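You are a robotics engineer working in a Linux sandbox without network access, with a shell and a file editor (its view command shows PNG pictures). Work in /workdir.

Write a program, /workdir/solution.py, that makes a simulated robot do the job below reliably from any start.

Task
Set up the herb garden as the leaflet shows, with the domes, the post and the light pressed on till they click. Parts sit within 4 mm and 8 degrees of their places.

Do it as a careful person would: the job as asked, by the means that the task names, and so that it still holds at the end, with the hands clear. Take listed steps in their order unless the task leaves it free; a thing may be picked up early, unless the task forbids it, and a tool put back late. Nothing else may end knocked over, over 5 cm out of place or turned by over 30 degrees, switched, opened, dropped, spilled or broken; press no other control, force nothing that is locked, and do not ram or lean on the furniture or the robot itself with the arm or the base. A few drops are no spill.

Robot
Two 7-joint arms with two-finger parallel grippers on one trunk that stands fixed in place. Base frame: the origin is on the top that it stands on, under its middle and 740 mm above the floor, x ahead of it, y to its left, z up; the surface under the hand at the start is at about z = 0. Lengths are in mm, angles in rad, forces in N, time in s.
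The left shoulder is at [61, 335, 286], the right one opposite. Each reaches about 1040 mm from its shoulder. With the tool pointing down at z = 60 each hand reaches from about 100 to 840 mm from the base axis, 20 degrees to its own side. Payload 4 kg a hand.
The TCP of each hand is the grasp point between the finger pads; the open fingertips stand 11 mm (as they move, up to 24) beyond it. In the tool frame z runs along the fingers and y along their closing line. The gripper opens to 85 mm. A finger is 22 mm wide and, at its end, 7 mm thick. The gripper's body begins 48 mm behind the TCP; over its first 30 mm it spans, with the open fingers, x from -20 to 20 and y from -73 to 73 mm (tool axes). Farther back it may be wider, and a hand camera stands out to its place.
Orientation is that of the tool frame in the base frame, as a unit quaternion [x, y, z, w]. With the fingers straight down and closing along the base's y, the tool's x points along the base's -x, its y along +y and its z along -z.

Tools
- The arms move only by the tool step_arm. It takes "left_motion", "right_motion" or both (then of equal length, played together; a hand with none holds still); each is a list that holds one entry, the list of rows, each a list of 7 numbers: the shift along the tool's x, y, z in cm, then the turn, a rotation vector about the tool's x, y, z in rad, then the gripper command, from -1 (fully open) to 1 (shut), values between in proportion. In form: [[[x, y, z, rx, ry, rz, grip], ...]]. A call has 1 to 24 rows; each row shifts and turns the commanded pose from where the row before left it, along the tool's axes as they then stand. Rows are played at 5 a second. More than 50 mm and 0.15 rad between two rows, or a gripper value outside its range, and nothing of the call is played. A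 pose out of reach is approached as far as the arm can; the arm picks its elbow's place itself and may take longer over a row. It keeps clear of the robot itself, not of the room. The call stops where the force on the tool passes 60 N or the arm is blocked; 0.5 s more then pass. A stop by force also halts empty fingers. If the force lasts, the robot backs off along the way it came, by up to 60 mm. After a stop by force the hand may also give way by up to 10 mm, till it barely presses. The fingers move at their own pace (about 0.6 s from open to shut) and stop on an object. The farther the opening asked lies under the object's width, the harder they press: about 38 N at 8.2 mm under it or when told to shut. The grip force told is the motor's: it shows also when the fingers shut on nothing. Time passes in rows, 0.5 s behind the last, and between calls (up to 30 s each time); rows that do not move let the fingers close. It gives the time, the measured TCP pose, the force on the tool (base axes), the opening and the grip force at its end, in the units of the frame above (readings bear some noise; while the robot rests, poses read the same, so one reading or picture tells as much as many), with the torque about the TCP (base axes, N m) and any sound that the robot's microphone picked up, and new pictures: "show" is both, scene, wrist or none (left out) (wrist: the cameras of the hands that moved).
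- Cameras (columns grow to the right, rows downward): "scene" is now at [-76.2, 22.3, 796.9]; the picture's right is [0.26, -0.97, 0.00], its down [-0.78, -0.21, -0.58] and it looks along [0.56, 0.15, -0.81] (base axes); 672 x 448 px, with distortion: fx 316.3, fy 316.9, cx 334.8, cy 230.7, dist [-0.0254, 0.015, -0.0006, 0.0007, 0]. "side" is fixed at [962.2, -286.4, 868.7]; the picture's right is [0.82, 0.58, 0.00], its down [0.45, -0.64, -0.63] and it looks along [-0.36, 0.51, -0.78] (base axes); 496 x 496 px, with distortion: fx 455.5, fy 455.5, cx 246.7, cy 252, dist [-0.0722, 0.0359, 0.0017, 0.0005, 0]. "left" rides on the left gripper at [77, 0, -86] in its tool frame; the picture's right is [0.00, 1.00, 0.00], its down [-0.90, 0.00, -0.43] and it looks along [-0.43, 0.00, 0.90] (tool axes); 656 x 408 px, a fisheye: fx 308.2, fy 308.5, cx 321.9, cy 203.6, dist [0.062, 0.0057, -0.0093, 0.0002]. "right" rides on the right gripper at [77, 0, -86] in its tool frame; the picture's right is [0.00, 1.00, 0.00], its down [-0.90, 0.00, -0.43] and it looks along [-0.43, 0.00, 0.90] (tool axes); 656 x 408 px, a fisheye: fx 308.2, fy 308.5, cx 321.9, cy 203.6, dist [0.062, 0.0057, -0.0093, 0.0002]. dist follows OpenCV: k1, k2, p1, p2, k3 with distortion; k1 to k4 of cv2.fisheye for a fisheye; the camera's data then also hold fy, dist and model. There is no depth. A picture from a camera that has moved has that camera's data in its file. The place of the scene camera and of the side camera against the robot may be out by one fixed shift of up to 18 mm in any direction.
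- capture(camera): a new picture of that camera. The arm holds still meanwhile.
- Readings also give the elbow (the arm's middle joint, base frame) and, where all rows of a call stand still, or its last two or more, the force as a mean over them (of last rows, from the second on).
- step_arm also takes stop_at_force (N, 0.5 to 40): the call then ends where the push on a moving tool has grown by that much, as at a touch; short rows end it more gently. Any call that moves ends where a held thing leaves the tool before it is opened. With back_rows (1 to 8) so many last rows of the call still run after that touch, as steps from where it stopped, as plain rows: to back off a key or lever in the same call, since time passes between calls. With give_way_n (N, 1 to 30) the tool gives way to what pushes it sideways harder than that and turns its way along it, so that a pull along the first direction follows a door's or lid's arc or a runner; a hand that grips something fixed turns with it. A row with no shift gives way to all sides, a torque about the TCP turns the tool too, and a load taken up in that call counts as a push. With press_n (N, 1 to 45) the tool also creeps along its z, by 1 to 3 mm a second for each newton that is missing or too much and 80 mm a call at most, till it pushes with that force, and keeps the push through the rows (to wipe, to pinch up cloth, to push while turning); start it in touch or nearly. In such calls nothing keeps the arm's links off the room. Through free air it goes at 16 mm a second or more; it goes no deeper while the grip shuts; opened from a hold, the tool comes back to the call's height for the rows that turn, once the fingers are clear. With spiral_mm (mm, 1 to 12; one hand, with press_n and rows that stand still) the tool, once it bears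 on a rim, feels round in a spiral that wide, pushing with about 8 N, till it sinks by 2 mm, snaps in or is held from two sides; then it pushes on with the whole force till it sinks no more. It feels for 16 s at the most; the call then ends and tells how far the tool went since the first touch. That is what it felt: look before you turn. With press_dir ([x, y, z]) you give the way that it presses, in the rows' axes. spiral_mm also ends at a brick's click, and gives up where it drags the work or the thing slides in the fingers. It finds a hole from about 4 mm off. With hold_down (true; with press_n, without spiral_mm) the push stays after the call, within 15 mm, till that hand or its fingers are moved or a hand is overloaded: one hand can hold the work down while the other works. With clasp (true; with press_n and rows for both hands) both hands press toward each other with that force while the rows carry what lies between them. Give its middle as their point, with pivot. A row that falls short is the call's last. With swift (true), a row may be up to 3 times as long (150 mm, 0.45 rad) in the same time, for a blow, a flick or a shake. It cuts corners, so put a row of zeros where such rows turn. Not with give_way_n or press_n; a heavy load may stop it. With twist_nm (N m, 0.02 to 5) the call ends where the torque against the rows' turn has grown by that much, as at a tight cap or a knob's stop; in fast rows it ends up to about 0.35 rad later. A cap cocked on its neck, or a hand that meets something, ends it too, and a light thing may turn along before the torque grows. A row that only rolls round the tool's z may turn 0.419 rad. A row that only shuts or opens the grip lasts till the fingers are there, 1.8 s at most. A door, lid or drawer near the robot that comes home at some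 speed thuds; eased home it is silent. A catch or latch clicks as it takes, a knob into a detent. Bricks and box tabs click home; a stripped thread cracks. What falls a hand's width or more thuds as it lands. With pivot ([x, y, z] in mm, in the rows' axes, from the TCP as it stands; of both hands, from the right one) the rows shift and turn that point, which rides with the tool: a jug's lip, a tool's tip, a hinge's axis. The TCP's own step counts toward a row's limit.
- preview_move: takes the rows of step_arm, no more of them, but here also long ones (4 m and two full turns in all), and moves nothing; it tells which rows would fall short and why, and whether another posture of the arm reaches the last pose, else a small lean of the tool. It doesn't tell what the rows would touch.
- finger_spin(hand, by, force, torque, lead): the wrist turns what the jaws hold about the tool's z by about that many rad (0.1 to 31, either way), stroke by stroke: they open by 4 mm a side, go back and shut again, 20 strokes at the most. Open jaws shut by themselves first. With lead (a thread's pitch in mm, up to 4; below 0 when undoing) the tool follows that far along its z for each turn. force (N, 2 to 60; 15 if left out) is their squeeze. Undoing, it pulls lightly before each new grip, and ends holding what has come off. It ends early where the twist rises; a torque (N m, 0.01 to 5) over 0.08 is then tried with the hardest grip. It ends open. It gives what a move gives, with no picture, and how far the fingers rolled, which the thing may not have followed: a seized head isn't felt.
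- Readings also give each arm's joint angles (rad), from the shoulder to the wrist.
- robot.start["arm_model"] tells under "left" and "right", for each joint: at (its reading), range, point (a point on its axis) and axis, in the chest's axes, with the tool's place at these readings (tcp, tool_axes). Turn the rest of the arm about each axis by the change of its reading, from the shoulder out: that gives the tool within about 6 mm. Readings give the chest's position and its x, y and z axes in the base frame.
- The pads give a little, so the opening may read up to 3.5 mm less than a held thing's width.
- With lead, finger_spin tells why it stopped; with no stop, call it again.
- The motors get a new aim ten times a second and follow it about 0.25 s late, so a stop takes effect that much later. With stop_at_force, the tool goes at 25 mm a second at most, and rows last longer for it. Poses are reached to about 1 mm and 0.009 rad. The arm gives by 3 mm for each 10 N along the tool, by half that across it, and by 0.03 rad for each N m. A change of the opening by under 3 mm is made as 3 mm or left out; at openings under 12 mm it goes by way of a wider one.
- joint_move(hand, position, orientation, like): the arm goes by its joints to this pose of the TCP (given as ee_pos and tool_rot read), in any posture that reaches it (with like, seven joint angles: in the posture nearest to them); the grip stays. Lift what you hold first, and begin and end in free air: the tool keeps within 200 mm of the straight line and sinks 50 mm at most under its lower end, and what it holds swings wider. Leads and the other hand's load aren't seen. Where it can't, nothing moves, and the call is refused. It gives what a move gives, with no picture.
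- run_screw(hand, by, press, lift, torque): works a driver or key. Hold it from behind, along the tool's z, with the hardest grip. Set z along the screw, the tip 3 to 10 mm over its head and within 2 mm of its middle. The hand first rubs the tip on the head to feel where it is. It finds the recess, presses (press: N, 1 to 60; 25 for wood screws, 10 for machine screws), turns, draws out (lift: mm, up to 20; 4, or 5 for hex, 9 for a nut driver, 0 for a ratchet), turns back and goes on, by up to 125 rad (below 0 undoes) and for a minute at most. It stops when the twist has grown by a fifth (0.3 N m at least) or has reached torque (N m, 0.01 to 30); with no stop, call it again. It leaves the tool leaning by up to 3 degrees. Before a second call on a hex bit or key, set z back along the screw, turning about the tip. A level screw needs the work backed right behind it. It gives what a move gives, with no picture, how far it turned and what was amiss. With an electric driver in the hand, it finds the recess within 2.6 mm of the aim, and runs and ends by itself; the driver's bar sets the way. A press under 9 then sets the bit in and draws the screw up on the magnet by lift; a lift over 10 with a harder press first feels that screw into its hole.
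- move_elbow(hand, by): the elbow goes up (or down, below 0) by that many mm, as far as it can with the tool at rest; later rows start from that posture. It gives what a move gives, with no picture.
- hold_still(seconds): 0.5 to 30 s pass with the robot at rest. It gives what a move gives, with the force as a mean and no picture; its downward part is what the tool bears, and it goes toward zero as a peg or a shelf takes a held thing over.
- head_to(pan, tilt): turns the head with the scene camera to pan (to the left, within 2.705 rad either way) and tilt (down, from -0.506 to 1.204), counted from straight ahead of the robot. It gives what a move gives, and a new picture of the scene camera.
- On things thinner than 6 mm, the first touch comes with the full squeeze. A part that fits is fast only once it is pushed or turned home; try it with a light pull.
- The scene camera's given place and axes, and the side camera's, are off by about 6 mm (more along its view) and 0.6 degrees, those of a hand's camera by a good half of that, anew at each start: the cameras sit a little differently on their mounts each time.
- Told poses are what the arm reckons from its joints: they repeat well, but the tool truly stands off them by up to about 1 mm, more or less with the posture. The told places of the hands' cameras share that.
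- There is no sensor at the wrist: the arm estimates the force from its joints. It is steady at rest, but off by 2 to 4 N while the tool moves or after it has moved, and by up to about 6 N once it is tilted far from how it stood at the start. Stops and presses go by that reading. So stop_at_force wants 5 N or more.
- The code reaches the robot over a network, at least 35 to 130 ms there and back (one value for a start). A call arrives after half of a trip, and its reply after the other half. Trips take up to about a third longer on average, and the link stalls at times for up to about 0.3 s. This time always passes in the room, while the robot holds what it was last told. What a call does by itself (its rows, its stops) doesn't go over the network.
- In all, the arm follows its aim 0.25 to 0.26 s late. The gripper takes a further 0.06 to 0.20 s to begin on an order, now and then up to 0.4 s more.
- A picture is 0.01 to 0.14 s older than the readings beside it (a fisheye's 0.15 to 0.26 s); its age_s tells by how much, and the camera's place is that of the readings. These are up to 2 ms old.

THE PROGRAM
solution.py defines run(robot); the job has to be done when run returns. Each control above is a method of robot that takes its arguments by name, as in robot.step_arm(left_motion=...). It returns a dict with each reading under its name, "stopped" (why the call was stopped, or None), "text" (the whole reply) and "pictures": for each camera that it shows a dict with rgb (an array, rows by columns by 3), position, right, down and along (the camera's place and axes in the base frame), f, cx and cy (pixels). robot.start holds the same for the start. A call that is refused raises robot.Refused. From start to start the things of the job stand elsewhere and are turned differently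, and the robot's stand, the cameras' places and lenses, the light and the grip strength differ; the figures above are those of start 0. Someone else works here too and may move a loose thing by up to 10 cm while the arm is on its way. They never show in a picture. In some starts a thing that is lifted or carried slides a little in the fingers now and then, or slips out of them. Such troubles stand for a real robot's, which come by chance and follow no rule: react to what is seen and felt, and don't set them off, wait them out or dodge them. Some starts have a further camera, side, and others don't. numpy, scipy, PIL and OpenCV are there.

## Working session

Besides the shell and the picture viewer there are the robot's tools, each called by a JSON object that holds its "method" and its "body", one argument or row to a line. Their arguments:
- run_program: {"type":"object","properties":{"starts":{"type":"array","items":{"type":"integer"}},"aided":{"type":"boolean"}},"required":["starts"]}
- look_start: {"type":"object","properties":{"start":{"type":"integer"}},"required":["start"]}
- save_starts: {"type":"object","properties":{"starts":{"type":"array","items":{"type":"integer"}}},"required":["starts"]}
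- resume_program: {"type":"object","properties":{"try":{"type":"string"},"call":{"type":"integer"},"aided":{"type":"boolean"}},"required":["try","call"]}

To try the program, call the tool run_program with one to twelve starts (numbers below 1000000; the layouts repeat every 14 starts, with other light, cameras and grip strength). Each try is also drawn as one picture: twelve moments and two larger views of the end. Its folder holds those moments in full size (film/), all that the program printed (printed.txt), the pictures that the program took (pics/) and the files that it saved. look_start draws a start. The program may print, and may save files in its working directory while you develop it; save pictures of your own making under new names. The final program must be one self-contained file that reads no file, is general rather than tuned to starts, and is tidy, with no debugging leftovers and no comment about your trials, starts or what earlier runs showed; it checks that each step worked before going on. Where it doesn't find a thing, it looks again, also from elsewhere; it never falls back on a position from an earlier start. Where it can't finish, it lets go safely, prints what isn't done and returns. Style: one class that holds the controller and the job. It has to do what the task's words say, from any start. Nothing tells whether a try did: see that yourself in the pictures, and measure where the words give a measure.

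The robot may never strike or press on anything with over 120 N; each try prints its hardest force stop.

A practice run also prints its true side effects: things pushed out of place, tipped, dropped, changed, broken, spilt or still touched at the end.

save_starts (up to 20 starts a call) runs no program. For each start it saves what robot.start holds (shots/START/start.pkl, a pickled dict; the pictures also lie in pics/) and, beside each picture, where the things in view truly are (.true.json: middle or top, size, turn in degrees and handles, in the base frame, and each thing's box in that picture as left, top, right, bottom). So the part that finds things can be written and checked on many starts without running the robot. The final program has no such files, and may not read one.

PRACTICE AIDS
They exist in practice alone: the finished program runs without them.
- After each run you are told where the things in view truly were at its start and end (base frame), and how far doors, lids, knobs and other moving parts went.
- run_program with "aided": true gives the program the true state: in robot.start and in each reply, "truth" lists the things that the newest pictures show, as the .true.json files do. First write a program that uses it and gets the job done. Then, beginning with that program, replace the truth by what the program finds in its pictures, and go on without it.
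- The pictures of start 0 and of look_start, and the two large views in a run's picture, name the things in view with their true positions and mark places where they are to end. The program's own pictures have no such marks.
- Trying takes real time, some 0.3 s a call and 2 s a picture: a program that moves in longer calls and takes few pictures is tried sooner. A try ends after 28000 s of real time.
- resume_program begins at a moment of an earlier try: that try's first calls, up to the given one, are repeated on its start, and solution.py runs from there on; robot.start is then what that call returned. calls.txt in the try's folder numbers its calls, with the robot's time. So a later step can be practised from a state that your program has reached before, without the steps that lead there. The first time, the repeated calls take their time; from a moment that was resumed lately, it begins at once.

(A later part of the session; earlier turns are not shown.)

{"method": "resume_program", "body": {
  "try": "040_start113",
  "call": 281,
  "aided": true
}}

```text
start 113: the program ran to its end; ended at 421 s after 3 calls; force stops 0; side effects: herb dome3 is still touched; picture: runs/042_start113/film.png
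truly, at the start (base frame, mm): herb garden tank middle [561.0, 208.0, 39.0], turned 103.0 degrees; grow deck middle [805.0, 265.0, 22.0], turned -95.0 degrees; grow basket middle [394.0, 325.0, 36.0], turned -95.0 degrees; peat plug middle [292.0, 293.0, 38.0], turned 104.0 degrees; grow basket middle [406.0, 214.0, 36.0], turned -74.0 degrees; peat plug middle [323.0, 202.0, 38.0], turned 179.0 degrees; grow basket middle [393.0, 111.0, 36.0], turned 179.0 degrees; peat plug middle [321.0, 112.0, 38.0], turned 179.0 degrees; grow dome middle [303.0, 362.0, 22.0], turned 119.0 degrees; grow dome middle [255.0, 204.0, 25.0], turned 179.0 degrees; grow dome middle [253.0, 114.0, 25.0], turned 179.0 degrees; lamp post middle [197.0, 205.0, 24.0], turned -1.0 degrees; grow light middle [968.0, 176.0, 21.0], turned 82.0 degrees; herb garden leaflet middle [512.0, -104.0, 133.0], turned -173.0 degrees; herb garden parts board middle [301.0, 203.0, 12.0], turned 179.0 degrees
truly, at the end (base frame, mm): herb garden tank middle [561.0, 208.0, 39.0], turned 103.0 degrees; grow deck middle [577.0, 213.0, 84.0], turned -77.0 degrees; grow basket middle [530.0, 248.0, 104.0], turned 130.0 degrees; grow basket middle [597.0, 131.0, 69.0], turned -111.0 degrees; grow dome middle [508.0, 226.0, 109.0], turned -58.0 degrees; grow dome middle [557.0, 296.0, 101.0], turned -73.0 degrees; grow dome middle [598.0, 131.0, 102.0], turned -162.0 degrees; lamp post middle [197.0, 205.0, 24.0], turned -1.0 degrees; grow light middle [968.0, 176.0, 21.0], turned 82.0 degrees; herb garden leaflet middle [512.0, -104.0, 133.0], turned -173.0 degrees; herb garden parts board middle [866.0, 209.0, 5.0], turned 170.0 degrees; herb garden parts board middle [301.0, 203.0, 12.0], turned 179.0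 degrees
time_s: 421.0
left_ee_pos: [600.2, 129.7, 111.8]
left_tool_rot: [0.958, -0.278, -0.065, -0.009]
left_contact_force: [-0.5, -0.8, 1.8]
left_mean force: [-0.25, -1.07, 7.72]
left_wrist_torque: [0.18, 0.05, 0.05]
left_gripper_width: 48.1
left_finger_force: 29.2
left_joint angles: [0.487, 0.908, 0.286, 1.098, -0.216, 1.297, 0.346]
left_elbow: [357.0, 179.1, 544.1]
right_ee_pos: [451.2, -259.0, 430.8]
right_tool_rot: [0.0, 1.0, 0.0, 0.001]
right_contact_force: [-0.9, -0.5, -0.6]
right_mean force: [-0.86, -0.52, -0.48]
right_wrist_torque: [0.1, -0.21, -0.03]
right_gripper_width: 85.3
right_finger_force: 0.0
right_joint angles: [-0.037, 0.22, -0.288, 1.222, 0.063, 1.707, 2.904]
right_elbow: [150.1, -339.0, 696.9]
left joints allow a turn about the tool's z of: [3.316, -3.84]
the left tool went since the first touch: [0.3, 3.8, -6.6]
chest position: [-0.1, 0.1, 285.8]
chest axes: [[1.0, 0.0, 0.0
left 421.0 [600.2, 129.7, 111.8] 48.1 [('deck', [577.0, 213.0, 84.0], 0), ('basket', [530.0, 248.0, 104.0], 81), ('basket', [597.0, 131.0, 69.0], 0), ('basket', [557.0, 296.0, 69.0], 0), ('dome', [508.0, 226.0, 109.0], 81), ('dome', [557.0, 296.0, 101.0], 0), ('dome', [598.0, 131.0, 102.0], 1)]
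scene 421.0 [600.2, 129.7, 111.8] 48.1 [('deck', [577.0, 213.0, 84.0], 0), ('basket', [530.0, 248.0, 104.0], 81), ('basket', [597.0, 131.0, 69.0], 0), ('basket', [557.0, 296.0, 69.0], 0), ('dome', [508.0, 226.0, 109.0], 81), ('dome', [557.0, 296.0, 101.0], 0), ('dome', [598.0, 131.0, 102.0], 1)]
right 421.0 [600.2, 129.7, 111.8] 48.1 [('deck', [577.0, 213.0, 84.0], 0), ('basket', [530.0, 248.0, 104.0], 81), ('basket', [597.0, 131.0, 69.0], 0), ('dome', [508.0, 226.0, 109.0], 81), ('dome', [557.0, 296.0, 101.0], 0), ('dome', [598.0, 131.0, 102.0], 1)]
```

```bash
cd /workdir; cat > solution.py <<'E'
import numpy as np, cv2
from scipy.spatial.transform import Rotation
def show(r,tag):
    t=[(u['name'].split()[-1],u['centre'],u['tilt']) for u in r.get('truth',[]) if u['name'].split()[-1] in ('basket','dome','deck')]
    print(tag,r['time_s'],r['left_ee_pos'],r['left_gripper_width'],t)
def run(robot):
    r=robot.hold_still(seconds=6)
    for cam in ('left',):
        r={**r,**robot.capture(camera=cam)}; show(r,cam)
        cv2.imwrite('a_%s.png'%cam,r['pictures'][cam]['rgb'][:,:,::-1])
E
cat dev/src/c_arm.py | sed -n 1,140p; ls runs/042_start113 runs/042_start113/film
```

```text
class Setback(Exception):
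    """A step didn't go as planned; the job looks again and goes on from what it finds."""


class Stuck(Exception):
    """The job can't go on."""


class HerbGarden:
    """The arm's controller, what the hand camera tells about the table, and the job."""

    def __init__(self, robot):
        self.robot = robot
        self.reply = robot.start
        self.opening = 85.0
        parts = [TANK, PARTS_BOARD, FAR_BOARD, DECK, POST, LIGHT, *3 * [BASKET, PLUG, DOME], LEAFLET]
        self.things = [Record(kind=part, pose=None, last=None, in_hand=None, seated=part is TANK, clicked=False,
                              fell=False, set_downs=0) for part in parts]
        self.tank = self.things[0]
        self.seats = self.list_seats()
        self.grip = None
        self.aim = None
        self.failed_aims = []
        self.table = None
        self.light_tries = 6
        self.garden_measured = True
        self.crowded = None
        self.held = None
        self.as_gripped = None
        self.taken_at = None
        self.misses = 0
        self.tries_left = 0
        self.key_margin = 0.03
        self.grip_lists = {}
        self.chance = np.random.default_rng(0)
        self.biases = []
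        self.mount = np.eye(4)
        self.gain = np.ones(3)
        self.calibrated = False
        self.read_arm_model(robot.start)
        self.note_bias(robot.start["pictures"]["left"])

    # ------------------------------------------------------------ kinematics

    def read_arm_model(self, start):
        model = start["arm_model"]["left"]
        chest = np.eye(4)
        chest[:3] = np.c_[np.transpose(start["chest axes"]), start["chest position"]]
        self.limits = np.array(model["range"], float).T
        self.joint_points = apply(chest, model["point"])
        self.joint_axes = unit(np.array(model["axis"]) @ chest[:3, :3].T)
        self.joint_readings = np.array(model["at"], float)
        self.model_tool = chest @ motion(model["tcp"], rotvec(np.transpose(model["tool_axes"])))
        tool, points, axes = self.forward(np.zeros((1, 7)))
        self.shoulder, self.straight_tool = points[0, 1], tool[0, :3, :3]
        self.links = np.diff([points[0, 1, 2], points[0, 3, 2], points[0, 5, 2], tool[0, 2, 3]])
        self.senses = np.sign(axes[0, :, 1] + axes[0, :, 2])

    def forward(self, joints):
        """The tool's poses, and a point on each joint's axis with that axis, for rows of joint angles."""
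        steps = motion(0.0, (joints - self.joint_readings)[..., None] * self.joint_axes)
        steps[..., :3, 3] = self.joint_points - np.einsum("njab,jb->nja", steps[..., :3, :3], self.joint_points)
        for joint in range(1, 7):
            steps[:, joint] = steps[:, joint - 1] @ steps[:, joint]
        points = np.einsum("njab,jb->nja", steps[..., :3, :3], self.joint_points) + steps[..., :3, 3]
        return steps[:, 6] @ self.model_tool, points, np.einsum("njab,jb->nja", steps[..., :3, :3], self.joint_axes)

    def elbow_up(self, tools):
        """Rough joint angles for tool poses, with the elbow straight above the line to the wrist."""
        upper, fore, hand = self.links
        way = tools[:, :3, 3] - hand * tools[:, :3, 2] - self.shoulder
        span = np.clip(np.linalg.norm(way, axis=1), 1.01 * abs(upper - fore), upper + fore - 1)
        heading = np.arctan2(way[:, 1], way[:, 0])
        pitch = (np.arctan2(np.hypot(way[:, 0], way[:, 1]), way[:, 2])
                 - np.arccos((upper ** 2 + span ** 2 - fore ** 2) / (2 * upper * span)))
        bend = np.arccos((span ** 2 - upper ** 2 - fore ** 2) / (2 * upper * fore))
        forearm = (turn("z", np.degrees(heading)) @ turn("y", np.degrees(pitch + bend)))[:, :3, :3]
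        wrist = np.swapaxes(forearm, 1, 2) @ tools[:, :3, :3] @ self.straight_tool.T
        sense = np.where(wrist[:, 0, 2] < -0.5 * np.abs(wrist[:, 1, 2]), -1.0, 1.0)
        return self.senses * np.c_[heading, pitch, 0 * pitch, bend,
                                   np.arctan2(sense * wrist[:, 1, 2], sense * wrist[:, 0, 2]),
                                   sense * np.arccos(np.clip(wrist[:, 2, 2], -1, 1)),
                                   np.arctan2(sense * wrist[:, 2, 1], -sense * wrist[:, 2, 0])]

    def solve(self, tools, joints=None, rounds=6, aiming=1.0):
        """Joint angles as near to the tool poses as the arm gets, and how far off they leave it.

        `aiming` tells how much the tool's orientation counts beside its place.
        """
        joints = self.elbow_up(tools) if joints is None else np.broadcast_to(joints, (len(tools), 7))
        for attempt in range(rounds + 1):
            joints = np.clip(joints, self.limits[0] + 0.03, self.limits[1] - 0.03)
            reached, points, axes = self.forward(joints)
            error = np.c_[(tools - reached)[:, :3, 3] / 300, aiming * rotvec(tools @ inverse(reached))]
            if attempt == rounds:
                return joints, 300 * np.linalg.norm(error, axis=1)
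            jacobian = np.concatenate([np.cross(axes, reached[:, None, :3, 3] - points) / 300, aiming * axes], 2)
            normal = np.swapaxes(jacobian, 1, 2) @ jacobian + 3e-3 * np.eye(6)
            step = (jacobian @ np.linalg.solve(normal, error[..., None]))[..., 0]
            joints = joints + step / np.maximum(1, np.abs(step).max(1, keepdims=True) / 0.3)

    def strain(self, joints, miss):
        """A cost for postures near a limit, a stretched arm or a straight wrist; infinite out of reach."""
        room = np.minimum(joints - self.limits[0], self.limits[1] - joints) - [0, 0, 0, 0, 0, 0, 0.15]
        cost = 40 * np.maximum(0.35 - room, 0).sum(1) + 20 * np.maximum(0.3 - np.abs(joints[:, 5]), 0)
        cost += 3 * np.maximum(np.abs(joints[:, 4]) - 1.2, 0)
        return np.where((miss < 1.5) & (room.min(1) > 0.06), cost, np.inf)

    @staticmethod
    def crossing(joints):
        """A cost for postures in which the upper arm crosses in front of the trunk."""
        return 8 * np.maximum(joints[:, 0] - 0.9, 0)

    def distrust(self, tools):
        """A cost for tool poses like those at which something has gone wrong."""
        cost = np.zeros(len(tools))
        for aim in self.failed_aims:
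            length, angle = apart(aim, tools)
            cost += 8 * (length < 80) * np.maximum(1 - angle / 40, 0)
        return cost

    # ------------------------------------------------------------ keeping clear

    def gaps(self, tools, points, things, limit=30.0):
        """For each tool pose, the least distance from points that ride on the tool to the things."""
        least = np.full(len(tools), limit)
        for thing in things:
            local = inverse(thing.pose) @ tools
            middle = apply(inverse(local), [thing.kind.middle])[:, 0]
            outside = np.maximum(np.maximum(points.min(0) - middle, middle - points.max(0)), 0)
            near = np.linalg.norm(outside, axis=1) < thing.kind.radius + limit
            if near.any():
                placed = apply(local[near], points).astype(np.float32)
                for body in thing.kind.solids:
                    least[near] = np.minimum(least[near], distance(body, placed, limit).min(1))
        return least

    def placed(self, *but):
runs/042_start113:
a_left.png
a_right.png
a_scene.png
calls.txt
film
film.png
pics
printed.txt
solution.py

runs/042_start113/film:
00_414s.png
01_414s.png
02_414s.png
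03_421s.png
04_421s.png
05_421s.png
06_421s.png
07_421s.png
08_421s.png
09_421s.png
10_421s.png
11_421s.png
```

{"method": "resume_program", "body": {
  "try": "040_start113",
  "call": 280,
  "aided": true
}}

```text
start 113: the program ran to its end; ended at 423 s after 2 calls; force stops 0; side effects: herb dome3 is still touched; picture: runs/043_start113/film.png
truly, at the start (base frame, mm): herb garden tank middle [561.0, 208.0, 39.0], turned 103.0 degrees; grow deck middle [805.0, 265.0, 22.0], turned -95.0 degrees; grow basket middle [394.0, 325.0, 36.0], turned -95.0 degrees; peat plug middle [292.0, 293.0, 38.0], turned 104.0 degrees; grow basket middle [406.0, 214.0, 36.0], turned -74.0 degrees; peat plug middle [323.0, 202.0, 38.0], turned 179.0 degrees; grow basket middle [393.0, 111.0, 36.0], turned 179.0 degrees; peat plug middle [321.0, 112.0, 38.0], turned 179.0 degrees; grow dome middle [303.0, 362.0, 22.0], turned 119.0 degrees; grow dome middle [255.0, 204.0, 25.0], turned 179.0 degrees; grow dome middle [253.0, 114.0, 25.0], turned 179.0 degrees; lamp post middle [197.0, 205.0, 24.0], turned -1.0 degrees; grow light middle [968.0, 176.0, 21.0], turned 82.0 degrees; herb garden leaflet middle [512.0, -104.0, 133.0], turned -173.0 degrees; herb garden parts board middle [301.0, 203.0, 12.0], turned 179.0 degrees
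truly, at the end (base frame, mm): herb garden tank middle [561.0, 208.0, 39.0], turned 103.0 degrees; grow deck middle [577.0, 213.0, 84.0], turned -77.0 degrees; grow basket middle [577.0, 212.0, 69.0], turned -150.0 degrees; grow basket middle [596.0, 131.0, 69.0], turned -107.0 degrees; grow basket middle [557.0, 296.0, 69.0], turned 176.0 degrees; grow dome middle [577.0, 212.0, 101.0], turned 3.0 degrees; grow dome middle [557.0, 296.0, 101.0], turned -74.0 degrees; grow dome middle [598.0, 128.0, 109.0], turned -162.0 degrees; lamp post middle [197.0, 205.0, 24.0], turned -1.0 degrees; grow light middle [968.0, 176.0, 21.0], turned 82.0 degrees; herb garden leaflet middle [512.0, -104.0, 133.0], turned -173.0 degrees; herb garden parts board middle [866.0, 209.0, 5.0], turned 170.0 degrees; herb garden parts board middle [301.0, 203.0, 12.0], turned 179.0 degrees
left 422.8 [600.2, 125.9, 118.4] 48.1 [('deck', [577.0, 213.0, 84.0], 0), ('basket', [577.0, 212.0, 69.0], 0), ('basket', [596.0, 131.0, 69.0], 0), ('basket', [557.0, 296.0, 69.0], 0), ('dome', [577.0, 212.0, 101.0], 0), ('dome', [557.0, 296.0, 101.0], 0), ('dome', [598.0, 128.0, 109.0], 3)]
```

```bash
cd /workdir; python - <<'E'
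import cv2,numpy as np
a=cv2.imread('runs/043_start113/a_left.png'); b=cv2.imread('runs/042_start113/a_left.png')
c=cv2.imread('runs/042_start113/film/02_414s.png'); d=cv2.imread('runs/042_start113/film/11_421s.png')
print(a.shape,c.shape)
s=656/c.shape[1]
c=cv2.resize(c,None,fx=s,fy=s); d=cv2.resize(d,None,fx=s,fy=s)
cv2.imwrite('/tmp/x.png',np.vstack([np.hstack([a,b]),np.hstack([c,d])]))
E
sed -n 140,340p dev/src/c_arm.py
```

```text
(408, 656, 3) (400, 640, 3)
    def placed(self, *but):
        """The things whose places are known and that aren't in the hand."""
        return [thing for thing in self.things if thing.pose is not None and thing not in (self.held, *but)]

    def obstacles(self, *but):
        return self.placed(*but) + [Record(kind=TRUNK, pose=np.eye(4))]

    def missing(self):
        return [thing for thing in self.things if thing.pose is None]

    def skyline(self):
        """By how much the things stand, or last stood, higher than loose parts do."""
        known = [(thing.last if thing.pose is None else thing.pose, thing.kind) for thing in self.things
                 if thing is not self.held and thing.kind not in SCENERY and (thing.pose is not None or not thing.fell)]
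        return max([0] + [apply(pose, part.corners)[:, 2].max() - 120 for pose, part in known if pose is not None])

    def hazards(self):
        """What the arm stays away from; while a thing is lost, that is all the room where it could be."""
        unknown = [Record(kind=UNKNOWN, pose=shift(z=self.skyline()))] if self.missing() else []
        return self.obstacles() + unknown

    def moving_points(self, *openings):
        """Points that cover the hand, as it is and at the openings, and what it holds."""
        load = [apply(self.held.in_hand, self.held.kind.skin)] if self.held else []
        return np.vstack([hand_points(opening) for opening in {round(self.width()), *openings}] + load)

    def room(self, tools, points, things):
        """The least distance from points that ride on the tool to the things and the table."""
        height = (tools[:, 2, :3] @ points.T).min(1) + tools[:, 2, 3]
        return np.minimum(height, self.gaps(tools, points, things))

    def arm_room(self, joints, things):
        """The least distance from the forearm and wrist to the things and the table; they avoid the trunk unasked."""
        tools, points, _ = self.forward(joints)
        flange = apply(tools, [[0, 0, -190]])[:, 0]
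        shares = np.linspace(0, 1, 6)[:, None, None]
        spine = np.concatenate([points[:, 3] + shares * (points[:, 5] - points[:, 3]),
                                points[:, 5] + shares[1::2] * (flange - points[:, 5])])
        least = np.minimum(spine[..., 2], 80.0)
        for thing in (thing for thing in things if thing.kind is not TRUNK):
            local = apply(inverse(thing.pose), spine.reshape(-1, 3)).reshape(spine.shape)
            for body in thing.kind.solids:
                least = np.minimum(least, distance(body, local, 80.0))
        return least.min(0) - 50

    # ------------------------------------------------------------ moving

    def reading(self, hand):
        return motion(self.reply[hand + "_ee_pos"], Rotation.from_quat(self.reply[hand + "_tool_rot"]).as_rotvec())

    def note_bias(self, picture):
        """The tool's readings stand off the camera's told places by a steady shift; each picture measures it."""
        self.biases.append(picture["position"] - apply(self.reading("left"), [CAMERA])[0])

    def tool(self, hand="left"):
        return shift(*np.mean(self.biases, 0)) @ self.reading(hand)

    def joints(self):
        return np.array(self.reply["left_joint angles"], float)

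    def width(self):
        return self.reply["left_gripper_width"]

    def force(self):
        return np.array(self.reply["left_contact_force"], float)

    def listen(self, reply):
        """Notes from a reply's sounds that the part at the hand has clicked, or has popped loose again."""
        for sound in re.findall("snap|click|pop", "".join(re.findall("(?m)^heard.*", reply["text"]))):
            parts = [thing for thing in self.things
                     if thing.kind.button and thing.pose is not None and thing.clicked == (sound == "pop")]
            ways = [0 if thing is self.held else apart(thing.pose @ shift(*thing.kind.button), self.tool())[0]
                    for thing in parts]
            if parts:
                parts[np.argmin(ways)].clicked = sound != "pop"
        return reply

    def wait(self, seconds):
        self.reply = self.listen(self.robot.hold_still(seconds=seconds))

    def play(self, poses, hand="left", **options):
        """Plays one row to each pose in turn; returns why the arm stopped short, or None."""
        grip = float(np.clip(1 - 2 * self.opening / 85, -1, 1)) if hand == "left" else -1.0
        for first in range(0, len(poses), 22):
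            chain = self.densified(np.concatenate([[self.tool(hand)], poses[first:first + 22]]))
            steps = inverse(chain[:-1]) @ chain[1:]
            rows = np.c_[steps[:, :3, 3] / 10, rotvec(steps), np.full(len(steps), grip)].tolist()
            for row in range(0, len(rows), 24):
                self.reply = self.listen(self.robot.step_arm(**{hand + "_motion": [rows[row:row + 24]]}, **options))
                if self.reply["stopped"]:
                    return self.reply["stopped"]
        return None

    @staticmethod
    def densified(chain):
        """The chain of poses with every step short enough for a row."""
        length, angle = apart(chain[:-1], chain[1:])
        pieces = np.ceil(np.maximum(np.maximum(length / 49, angle / 8.4), 1e-6)).astype(int)
        return np.concatenate([chain[:1]] + [between(a, b, np.arange(1, n + 1) / n)
                                             for a, b, n in zip(chain[:-1], chain[1:], pieces)])

    def line(self, goal, step=25.0, hand="left", **options):
        start = self.tool(hand)
        length, angle = apart(start, goal)
        count = max(1, int(np.ceil(max(length / step, angle / 5))))
        return self.play(between(start, goal, np.arange(1, count + 1) / count), hand, **options)

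    def settle(self, goal, point=(0.0, 0.0, 0.0), tolerance=0.6):
        """Goes the last little way to a pose, then makes up for what a point on the tool falls short by."""
        self.expect_free(self.line(goal, 12.0, **({"stop_at_force": 10} if self.held is None else {})))
        for _ in range(3):
            miss = (apply(goal, [point]) - apply(self.tool(), [point]))[0]
            if np.linalg.norm(miss) < tolerance:
                return
            self.expect_free(self.line(shift(*miss) @ self.tool()))
        if np.linalg.norm(miss) > 3:
            raise Setback("the arm doesn't get to its pose")

    def set_jaws(self, opening):
        self.opening = opening
        self.play([self.tool()] * 2)

    @staticmethod
    def expect_free(stopped):
        if stopped:
            raise Setback(stopped)

    def heights(self, first, last, share):
        """Heights along a way, from the lowest choice to the highest; a load stays low for as long as it can."""
        def ramp(along):
            return np.sin(np.pi / 2 * np.clip(4 * along, 0, 1))

        choices = [first + (top - first) * ramp(share - delay) - (top - last) * (1 - ramp(1 - share))
                   for top in max(first, last) + np.array([0, 20, 45, 80, 130, 200, 280])
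                   for delay in ((0.0, 0.2, 0.4) if self.held and top > first else (0.0,))]
        return sorted(choices + [np.interp(share, [0.1, 0.9], [first, last])], key=np.mean)

    def route(self, goal, goal_joints):
        """Tool poses that lead to the goal over everything on the table, as low as leaves good room."""
        start, start_joints = self.tool(), self.joints()
        points, things = self.moving_points(max(self.opening, round(self.width()))), self.hazards()
        share = np.linspace(0, 1, 41)[:, None]
        progress = np.clip((share - 0.1) / 0.8, 0, 1)
        seeds = start_joints + progress * (goal_joints - start_joints)
        swung = self.forward(seeds)[0]
        level = swung.copy()
        level[:, :3, 3] = start[:3, 3] + progress * (goal - start)[:3, 3]
        at_ends = np.minimum(self.room(np.array([start, goal]), points, things),
                             self.arm_room(np.array([start_joints, goal_joints]), things)) - 0.5
        from_ends = np.minimum(share, 1 - share)[:, 0]
        wanted = np.minimum(np.where(share[:, 0] < 0.5, *at_ends) + 80 * from_ends, 22)
        best = Record(cost=np.inf)
        for height in self.heights(start[2, 3], goal[2, 3], share[:, 0]):
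            if best.cost < height.mean() / 5 + 1:
                break
            for base, aiming in ((level, 1.0), (swung, 1.0), (level, 0.0), (swung, 0.0)):
                joints, _ = self.solve(shift(z=height - base[:, 2, 3]) @ base, seeds, 8, aiming)
                tools = self.forward(joints)[0]
                lack = np.maximum(wanted - np.minimum(self.room(tools, points, things),
                                                      self.arm_room(joints, things)), 0).max()
                cost = lack ** 2 + height.mean() / 5
                if np.abs(np.diff(joints, axis=0)).max() < 0.45 and lack < 12 and cost < best.cost - 2:
                    best = Record(cost=cost, joints=joints, tools=tools)
        if best.cost == np.inf:
            raise Setback("no clear way for the arm")
        joints, tools = best.joints, best.tools
        tools[0], tools[-1] = start, goal
        length, angle = apart(tools[:-1], tools[1:])
        pace = np.max([length / 40, angle / 7, np.abs(np.diff(joints, axis=0)).max(1) / 0.11], 0) + 1e-6
        clock = np.r_[0, np.cumsum(pace * np.interp(from_ends[1:], [0, 0.12], [2.0, 1.0]))]
        count = int(np.ceil(clock[-1]))
        index = np.minimum(np.interp(np.arange(1, count + 1) / count * clock[-1], clock, np.arange(41)), 40 - 1e-9)
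        return np.array([between(tools[int(i)], tools[int(i) + 1], [i % 1])[0] for i in index])

    def travel(self, goal, opening=None):
        """Goes to a pose; with an opening, the empty fingers take that on the way."""
        self.aim = goal
        if opening is not None:
            if self.gaps(self.tool()[None], self.moving_points(0.0, 40.0, opening), self.obstacles())[0] < 3:
                self.rise()
            self.opening = opening
        joints, miss = self.solve(goal[None])
        if miss[0] > 3:
            raise Setback("a pose is out of reach")
        self.expect_free(self.play(self.route(goal, joints[0])))
        length, angle = apart(self.tool(), goal)
        if length > 15 or angle > 4:
            raise Setback("the arm fell short of its pose")

    def park_right_hand(self):
        start = self.tool("right")
        self.line(shift(z=430 - start[2, 3]) @ start, 40.0, "right")
        self.line(shift(*(np.array([450, -260, 430]) - start[:3, 3])) @ start, 45.0, "right")
```

View /tmp/x.png

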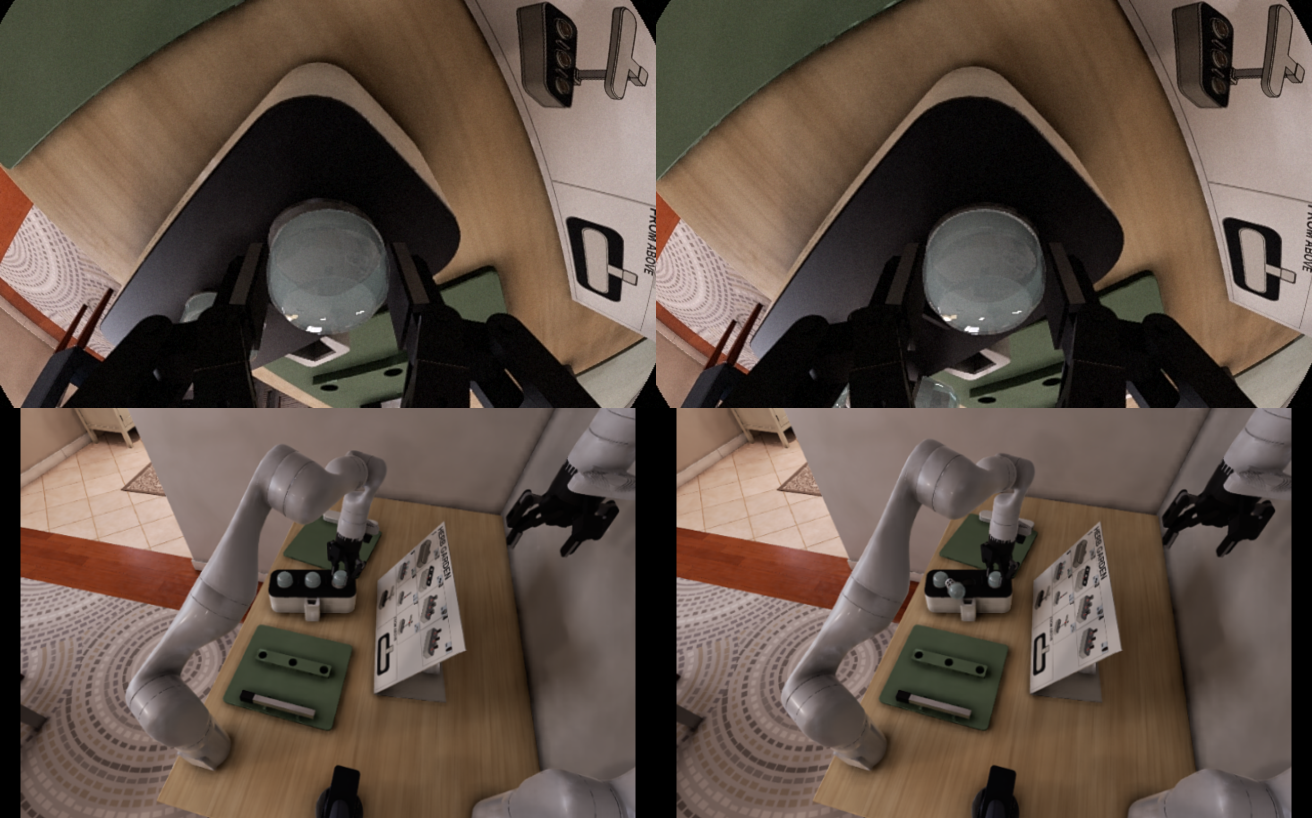

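```bash
cd /workdir; grep -n "spiral" runs/040_start113/log.txt | cut -c1-400; for d in runs/0[2-4]*_start*; do [ -f $d/log.txt ] && echo -n "$(grep -c spiral_mm $d/log.txt) "; done; echo; cat dev/dbg.py; cat dev/src/b_shapes.py | sed -n 1,110p
```

```text
148: 421.0      {'press_n': 12, 'spiral_mm': 4} off [0.7 2.7 0.7] F [-0.5 -0.8  1.8] w 48.1 stopped in row 2 (left hand): it sank and bears again, or is held from two sides; the comm 
201: 639.0      {'press_n': 12, 'spiral_mm': 4} off [-0.2  0.4  6.3] F [-0.3 -2.7  1. ] w 38.0 stopped in row 2 (left hand): it sank and bears again, or is held from two sides; the comm 
1 0 1 1 2 3 0 4 0 0 2 0 0 1 0 2 1 1 1 0 0 0 0 0 1 1 0 1 0 0 0 1 0 0 0 1 0 0 2 0 0 1 2 2 3 0 2 0 2 1 2 3 1 0 1 1 0 0 1 0 0 1 0 1 1 1 0 1 3 0 2 0 0 1 0 1 3 0 2 1 0 0 0 0 1 0 0 0 1 0 0 2 2 1 2 0 


import pickle, time, traceback
np.set_printoptions(precision=1, suppress=True, linewidth=220)


class Dbg(HerbGarden):
    n = 0
    truth = []
    off = np.zeros(3)

    def say(self, *a):
        print('%6.1f' % self.reply['time_s'], *a)

    def state(self):
        return dict(things=[dict(name=t.kind.name, pose=t.pose, last=t.last, in_hand=t.in_hand, seated=t.seated, clicked=t.clicked, fell=t.fell) for t in self.things],
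                    held=self.things.index(self.held) if self.held else None, mount=self.mount, gain=self.gain, table=self.table, reply={k: v for k, v in self.reply.items() if k != 'pictures'},
                    seats=[self.things.index(s.thing) if s.thing else None for s in self.seats], grip=self.grip and vars(self.grip), opening=self.opening, bias=np.mean(self.biases, 0))

    def look(self):
        self.wait(0.5)
        if self.held:
            self.held.pose = self.tool() @ self.held.in_hand
        r = self.listen(self.robot.capture(camera='left'))
        self.truth = r.get('truth', []); self.note_bias(r['pictures']['left'])
        pickle.dump(dict(pictures=r['pictures'], truth=self.truth, tool=self.tool(), w=self.width(), state=self.state()), open('v%03d.pkl' % self.n, 'wb'))
        v = self.make_view(r['pictures']['left'], self.tool(), self.width()); v.n = self.n; self.n += 1
        return v

    def listen(self, reply):
        r = super().listen(reply)
        for l in reply['text'].splitlines():
            if l.startswith('heard'): self.say('      ', l, [t.kind.name for t in self.things if t.clicked])
        return r

    def put_back(self):
        if self.held: self.say('PUT BACK')
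        super().put_back()

    def cmp(self, t):
        if t.pose is None: return 'lost'
        c = apply(t.pose, [t.kind.middle])[0]
        s = '%s at %s tilt %.1f yaw %.1f' % (t.kind.name, c, lean(t.pose), heading_of(t.pose))
        m = [u for u in self.truth if u['name'].split()[-1] == t.kind.name.split()[-1]]
        if m:
            u = min(m, key=lambda u: np.linalg.norm(c - u['centre']))
            s += ' | err %s true tilt %d yaw %d' % (c - u['centre'] - self.off, u['tilt'], u['yaw'])
        return s

    def survey(self):
        t0 = time.time(); super().survey(); self.say('survey %.0fs' % (time.time() - t0), 'mount', self.mount[:3, 3], np.degrees(rotvec(self.mount)))
        self.truth = self.robot.start.get('truth', [])
        m = [u for u in self.truth if 'tank' in u['name']]
        if m: self.off = apply(self.tank.pose, [TANK.middle])[0] - m[0]['centre']
        for t in self.things: self.say('  ', self.cmp(t))

    def find_missing(self, views):
        miss = [t for t in self.things if t.pose is None]; r = super().find_missing(views)
        self.say('find_missing', len(views), 'views up to v%d' % views[-1].n, r, [self.cmp(t) for t in miss] if len(miss) < 15 else [t.kind.name for t in miss if t.pose is None]); return r

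    def follow(self, things, views, *a):
        thing = things[0]; b = thing.pose; a0 = self.agreement(things, views); r = super().follow(things, views, *a); d = apart(b, thing.pose)
        if r is False or not thing.seated or len(views) > 1 or self.target: self.say('  follow v%d' % views[-1].n, r, 'agree %.2f->%.2f/%.0f moved %s %.1f' % (a0[0], *self.agreement(things, views), (thing.pose - b)[:3, 3], d[1]), self.cmp(thing) if not thing.seated or len(views) > 1 else 'garden')
        return r

    def fit_in_hand(self, view):
        b = self.held.in_hand; r = super().fit_in_hand(view); m = self.held.in_hand @ inverse(b)
        self.say('  in hand v%d agree %.2f/%.0f w %.1f' % (view.n, r, self.agreement([self.held], [view])[1], self.width()), m[:3, 3], np.degrees(rotvec(m)), self.cmp(self.held)); return r

    def fetch(self, thing, grip):
        T = thing.pose @ grip.tool
        self.say('FETCH', self.cmp(thing), 'grip at', grip.hold[:3, 3], 'lean %.0f head %.0f' % (180 - lean(T), heading_of(T)), 'w', grip.width); super().fetch(thing, grip)

    def set_down(self, spot):
        self.say('SETDOWN', spot[:3, 3], '%.0f' % heading_of(spot)); super().set_down(spot)

    def insert(self, seat, index):
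        T = self.seat_poses(seat)[index] @ inverse(self.held.in_hand)
        self.say('INSERT', seat.kind.name, self.seats.index(seat), 'lean %.0f head %.0f' % (180 - lean(T), heading_of(T))); self.target = (seat, index)
        try: super().insert(seat, index)
        finally: self.target = None
    target = None

    def play(self, poses, hand='left', **o):
        r = super().play(poses, hand, **o)
        if 'press_n' in o or r or self.held and 'stop_at_force' in o:
            e = ''
            if self.target and self.held:
                tip = [[0, SOCKET_Y * (self.held.kind is LIGHT), 0]]; P = self.seat_poses(self.target[0])[self.target[1]]
                e = 'off %s' % (apply(self.tool() @ self.held.in_hand, tip) - apply(P, tip))[0]
            self.say('    ', {k: v for k, v in o.items() if k != 'press_dir'}, e or self.tool()[:3, 3], 'F', self.force(), 'w', self.width(), (r or '')[:90], ' '.join(l for l in self.reply['text'].splitlines() if 'spiral' in l or 'felt' in l)[:250])
        return r

    def press_from_above(self, thing):
        self.say('PRESS', self.cmp(thing)); super().press_from_above(thing); self.say('   clicked', thing.clicked)

    def measure_post(self):
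        p = self.of_kind(POST)[0]; b = apply(p.pose, [POST.button])[0]; super().measure_post(); self.say('post top', b, '->', apply(p.pose, [POST.button])[0], self.cmp(p))

    def choose(self, part):
        t0 = time.time(); pickle.dump(self.state(), open('plan%03d.pkl' % self.n, 'wb')); r = super().choose(part); self.say('choose %.1fs cost %.1f' % (time.time() - t0, r[1].cost if r[1] else -1), 'spot' if r[1] and r[1].spot is not None else ''); return r

    def nudge(self, thing):
        self.say('NUDGE', self.cmp(thing)); super().nudge(thing)

    def make_room(self, thing):
        self.say('MAKE ROOM', self.cmp(thing)); super().make_room(thing)

    def review(self):
        r = super().review(); self.say('review', r); return r

    def measure_garden(self):
        v = super().measure_garden(); self.say('garden', ' '.join('%s %.2f/%.0f' % (t.kind.name, *self.agreement([t], v)) for t in self.garden())); return v

    fails = 0
    def recover(self):
        self.fails += 1
        if isinstance(__import__('sys').exc_info()[1], ValueError): traceback.print_exc(file=__import__('sys').stdout)
        if self.fails > MAXFAIL: raise Stuck('debug limit')
        super().recover()


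MAXFAIL = 9


def run(robot):
    import sys
    pickle.dump({k: v for k, v in robot.start.items() if k != 'pictures'}, open('start.pkl', 'wb'))
    out = sys.stdout; sys.stdout = log = open('log.txt', 'w'); t0 = time.time()
    try: g = Dbg(robot); g.run()
    except Exception: traceback.print_exc(file=log)
    finally: sys.stdout = out; log.close()
    L = open('log.txt').read().splitlines()
    print('\n'.join([l[:110] for l in L[:-1] if l.startswith(('Setback', 'Stopping'))][:8] + L[-1:]), '| sim %.0f real %.0f' % (g.reply['time_s'], time.time() - t0))


# ---------------------------------------------------------------- the things

BOARD_TOP = 10.0
DECK_TOP = 82.0
SOCKET_Y = 73.5
HOLES = (-86.0, 0.0, 86.0)
RIB_X = 43.0


def visible_edges(solids, rims):
    """The edge points of the coloured solids and of the rims, without those that lie within another solid."""
    groups = [(rim, "", np.ones(len(rim.points), bool)) for rim in rims]
    for body in solids:
        if body.colour:
            gaps = [distance(other, body.edges.points, 1.0) for other in solids if other is not body]
            groups.append((body.edges, body.colour, np.min(gaps + [np.ones(len(body.edges.points))], 0) > 0.3))
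    merged = Record(**{name: np.vstack([np.empty((0, 3))] + [getattr(edges, name)[kept] for edges, _, kept in groups])
                       for name in ("points", "along", "first", "second")})
    merged.colour = np.array([colour for _, colour, kept in groups for _ in range(kept.sum())], str)
    merged.sharp = (merged.colour == "") | ((merged.first * merged.second).sum(1) < 0.7)
    return merged


def kind(name, solids, rims=(), lies=(), tilts=(0,), rolls=(0,), twins=(np.eye(4),), is_round=False):
    """A kind of thing.

    It is found and set down upright, or else turned about its x axis by one of `lies`. After a fall it may be turned
    by any of the `tilts` about x and `rolls` about y. `twins` are moves that hardly show.
    """
    corners = np.vstack([body.corners for body in solids])
    middle = (corners.min(0) + corners.max(0)) / 2

    def resting(about_x, about_y=(0,)):
        ways = [turn("x", tilt) @ turn("y", roll) @ shift(*-middle) for tilt in about_x for roll in about_y]
        return [shift(z=-apply(way, corners)[:, 2].min()) @ way for way in ways]

    return Record(name=name, solids=solids, edges=visible_edges(solids, rims), corners=corners, middle=middle,
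                  radius=np.linalg.norm(corners - middle, axis=1).max(), skin=skin(solids, 7.0), round=is_round,
                  rests=resting((0, *lies)), tumbles=resting(tilts, rolls), twins=twins, grips=[], button=None)


ANY_TILT = range(0, 181, 20)
TANK = kind("tank", [box(135, 58, 0, 78, 28, colour="white"), box(21.8, 16.5, 0, 78, y=SOCKET_Y, colour="white")],
            [opening_rim(outline(131.3, 54.2, 26, 78)), opening_rim(trapezium(14.7, 10.6, 9.5, 78, SOCKET_Y))],
            twins=turn("z", [0, 180]))
DECK = kind("deck", [box(134.8, 58, 5.5, 10, 28, colour="black"), box(130, 53, 0, 5.5, 24, colour="black"),
                     box(2.5, 17, 10, 23, x=RIB_X), box(2.5, 17, 10, 23, x=-RIB_X)],
            [opening_rim(circle(19.7, 10, x)) for x in HOLES], tilts=range(-45, 46, 15), rolls=range(-24, 25, 12))
BASKET = kind("basket", [lathe((12.3, 0), (19.5, 39), colour="white"), lathe((24.6, 39), (24.6, 41), colour="white"),
                         lathe((21.8, 41), (21.8, 52), colour="white")], [opening_rim(circle(18.1, 52))],
              lies=[74, 180], tilts=ANY_TILT, is_round=True)
PLUG = kind("plug", [lathe((8, 0), (14.3, 40), (14.3, 56), colour="brown")], lies=[82, 180],
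            tilts=ANY_TILT, is_round=True)
DOME = kind("dome", [lathe((24.3, 0), (24.4, 11.5), (23.3, 17), (21.2, 22.3), (16.7, 27.8), colour="blue")],
            lies=[113, 180, 20], tilts=ANY_TILT, is_round=True)
POST = kind("post", [solid(trapezium(14, 10, 9, 0), trapezium(14, 10, 9, 35), colour="black"),
                     solid(trapezium(11.3, 7.9, 6.8, 35), trapezium(11.3, 7.9, 6.8, 199), colour="white")],
            [opening_rim(trapezium(11.3, 7.9, 6.8, 35))], lies=[90], tilts=range(30, 151, 12),
            twins=turn("z", [0, 102, 180, 258]))
LIGHT = kind("light", [box(115, 26.5, 2, 20, 23, colour="white"), box(15.7, 17, 5, 20, y=43, colour="white"),
                       box(19, 14.4, 0, 22, y=SOCKET_Y, colour="white")],
             tilts=range(-80, 81, 20), rolls=range(-36, 37, 12))
PARTS_BOARD = kind("parts board", [box(130, 150, 0, 9.5, 12, colour="green"), box(18, 115, 9.5, 24, x=-22),
                                   box(16, 3, 9.5, 26, x=104, y=62), box(16, 3, 9.5, 26, x=104, y=-29)],
                   [opening_rim(shift(y=y)[:3, 3] + circle(11.4, 24, -22)) for y in (-90, 0, 90)],
                   twins=turn("z", [0, 90, 180, 270]))
FAR_BOARD = kind("far board", [box(140, 150, 0, 9.5, 12, colour="green")], twins=turn("z", [0, 90]))

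LEAFLET = kind("leaflet", [solid(outline(210, 10, 0, 0, y=-10), outline(210, 8, 0, 8, y=-12), colour="white"),
                           solid(outline(210, 1, 0, 8, y=-5), outline(210, 1, 0, 80, y=-41), colour="white"),
                           solid(outline(210, 95, 0, 0, y=-97), outline(210, 2, 0, 268, y=-137))],
               twins=shift(np.arange(-80, 81, 40)))

SCENERY = (PARTS_BOARD, FAR_BOARD, LEAFLET)

# Room that the left hand leaves to its own arm's foot and to the head's mast.
TRUNK = kind("trunk", [box(50, 50, 0, 340, 50, x=60, y=332), box(60, 60, 0, 900, 60, x=-25)])
# Room that is left free round a part for the hand to get at it.
ELBOW_ROOM = kind("elbow room", [box(110, 110, 0, 100, 110)])


# ---------------------------------------------------------------- gripping and fitting

def grip_family(point, headings, pitches, width, depth, squeeze, play, cost=0.0, fits=True, aside=0.0, skew=0.0,
                roll=0.0):
    """Grips that close on a point of a thing, `depth` behind the fingertips.

    The jaws come `play` wider than the thing and shut to `squeeze` under its width. With `aside`, a pitched
    finger meets the point that much nearer to its lower corner. With `skew` they come turned by that angle and
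    straighten the thing as they shut. A `roll` of 90 degrees has them close along the thing's z axis. `fits` tells
    whether the grips serve to fit the thing.
    """
    def tool(heading, pitch):
        return (shift(*point) @ turn("z", heading) @ turn("x", roll) @ pointing(0, 0, 0, 0, pitch)
                @ shift(x=aside * np.sign(pitch), z=depth - fingertip(width)))

    return [Record(tool=tool(heading + skew, pitch), hold=tool(heading, pitch), width=width,
                   wide=min(width + play, 85.0), shut=max(width - squeeze, 0.0), cost=cost + min(abs(pitch), 80) / 12,
                   fits=fits)
            for heading in headings for pitch in pitches]


def both_ways(*angles):
    return [sign * angle for angle in angles for sign in (1, -1)]


def low_grips(x, y, headings, pitches, width, floor, **options):
    """Grips on a low thing whose fingers end just over the floor, however they are pitched."""
```

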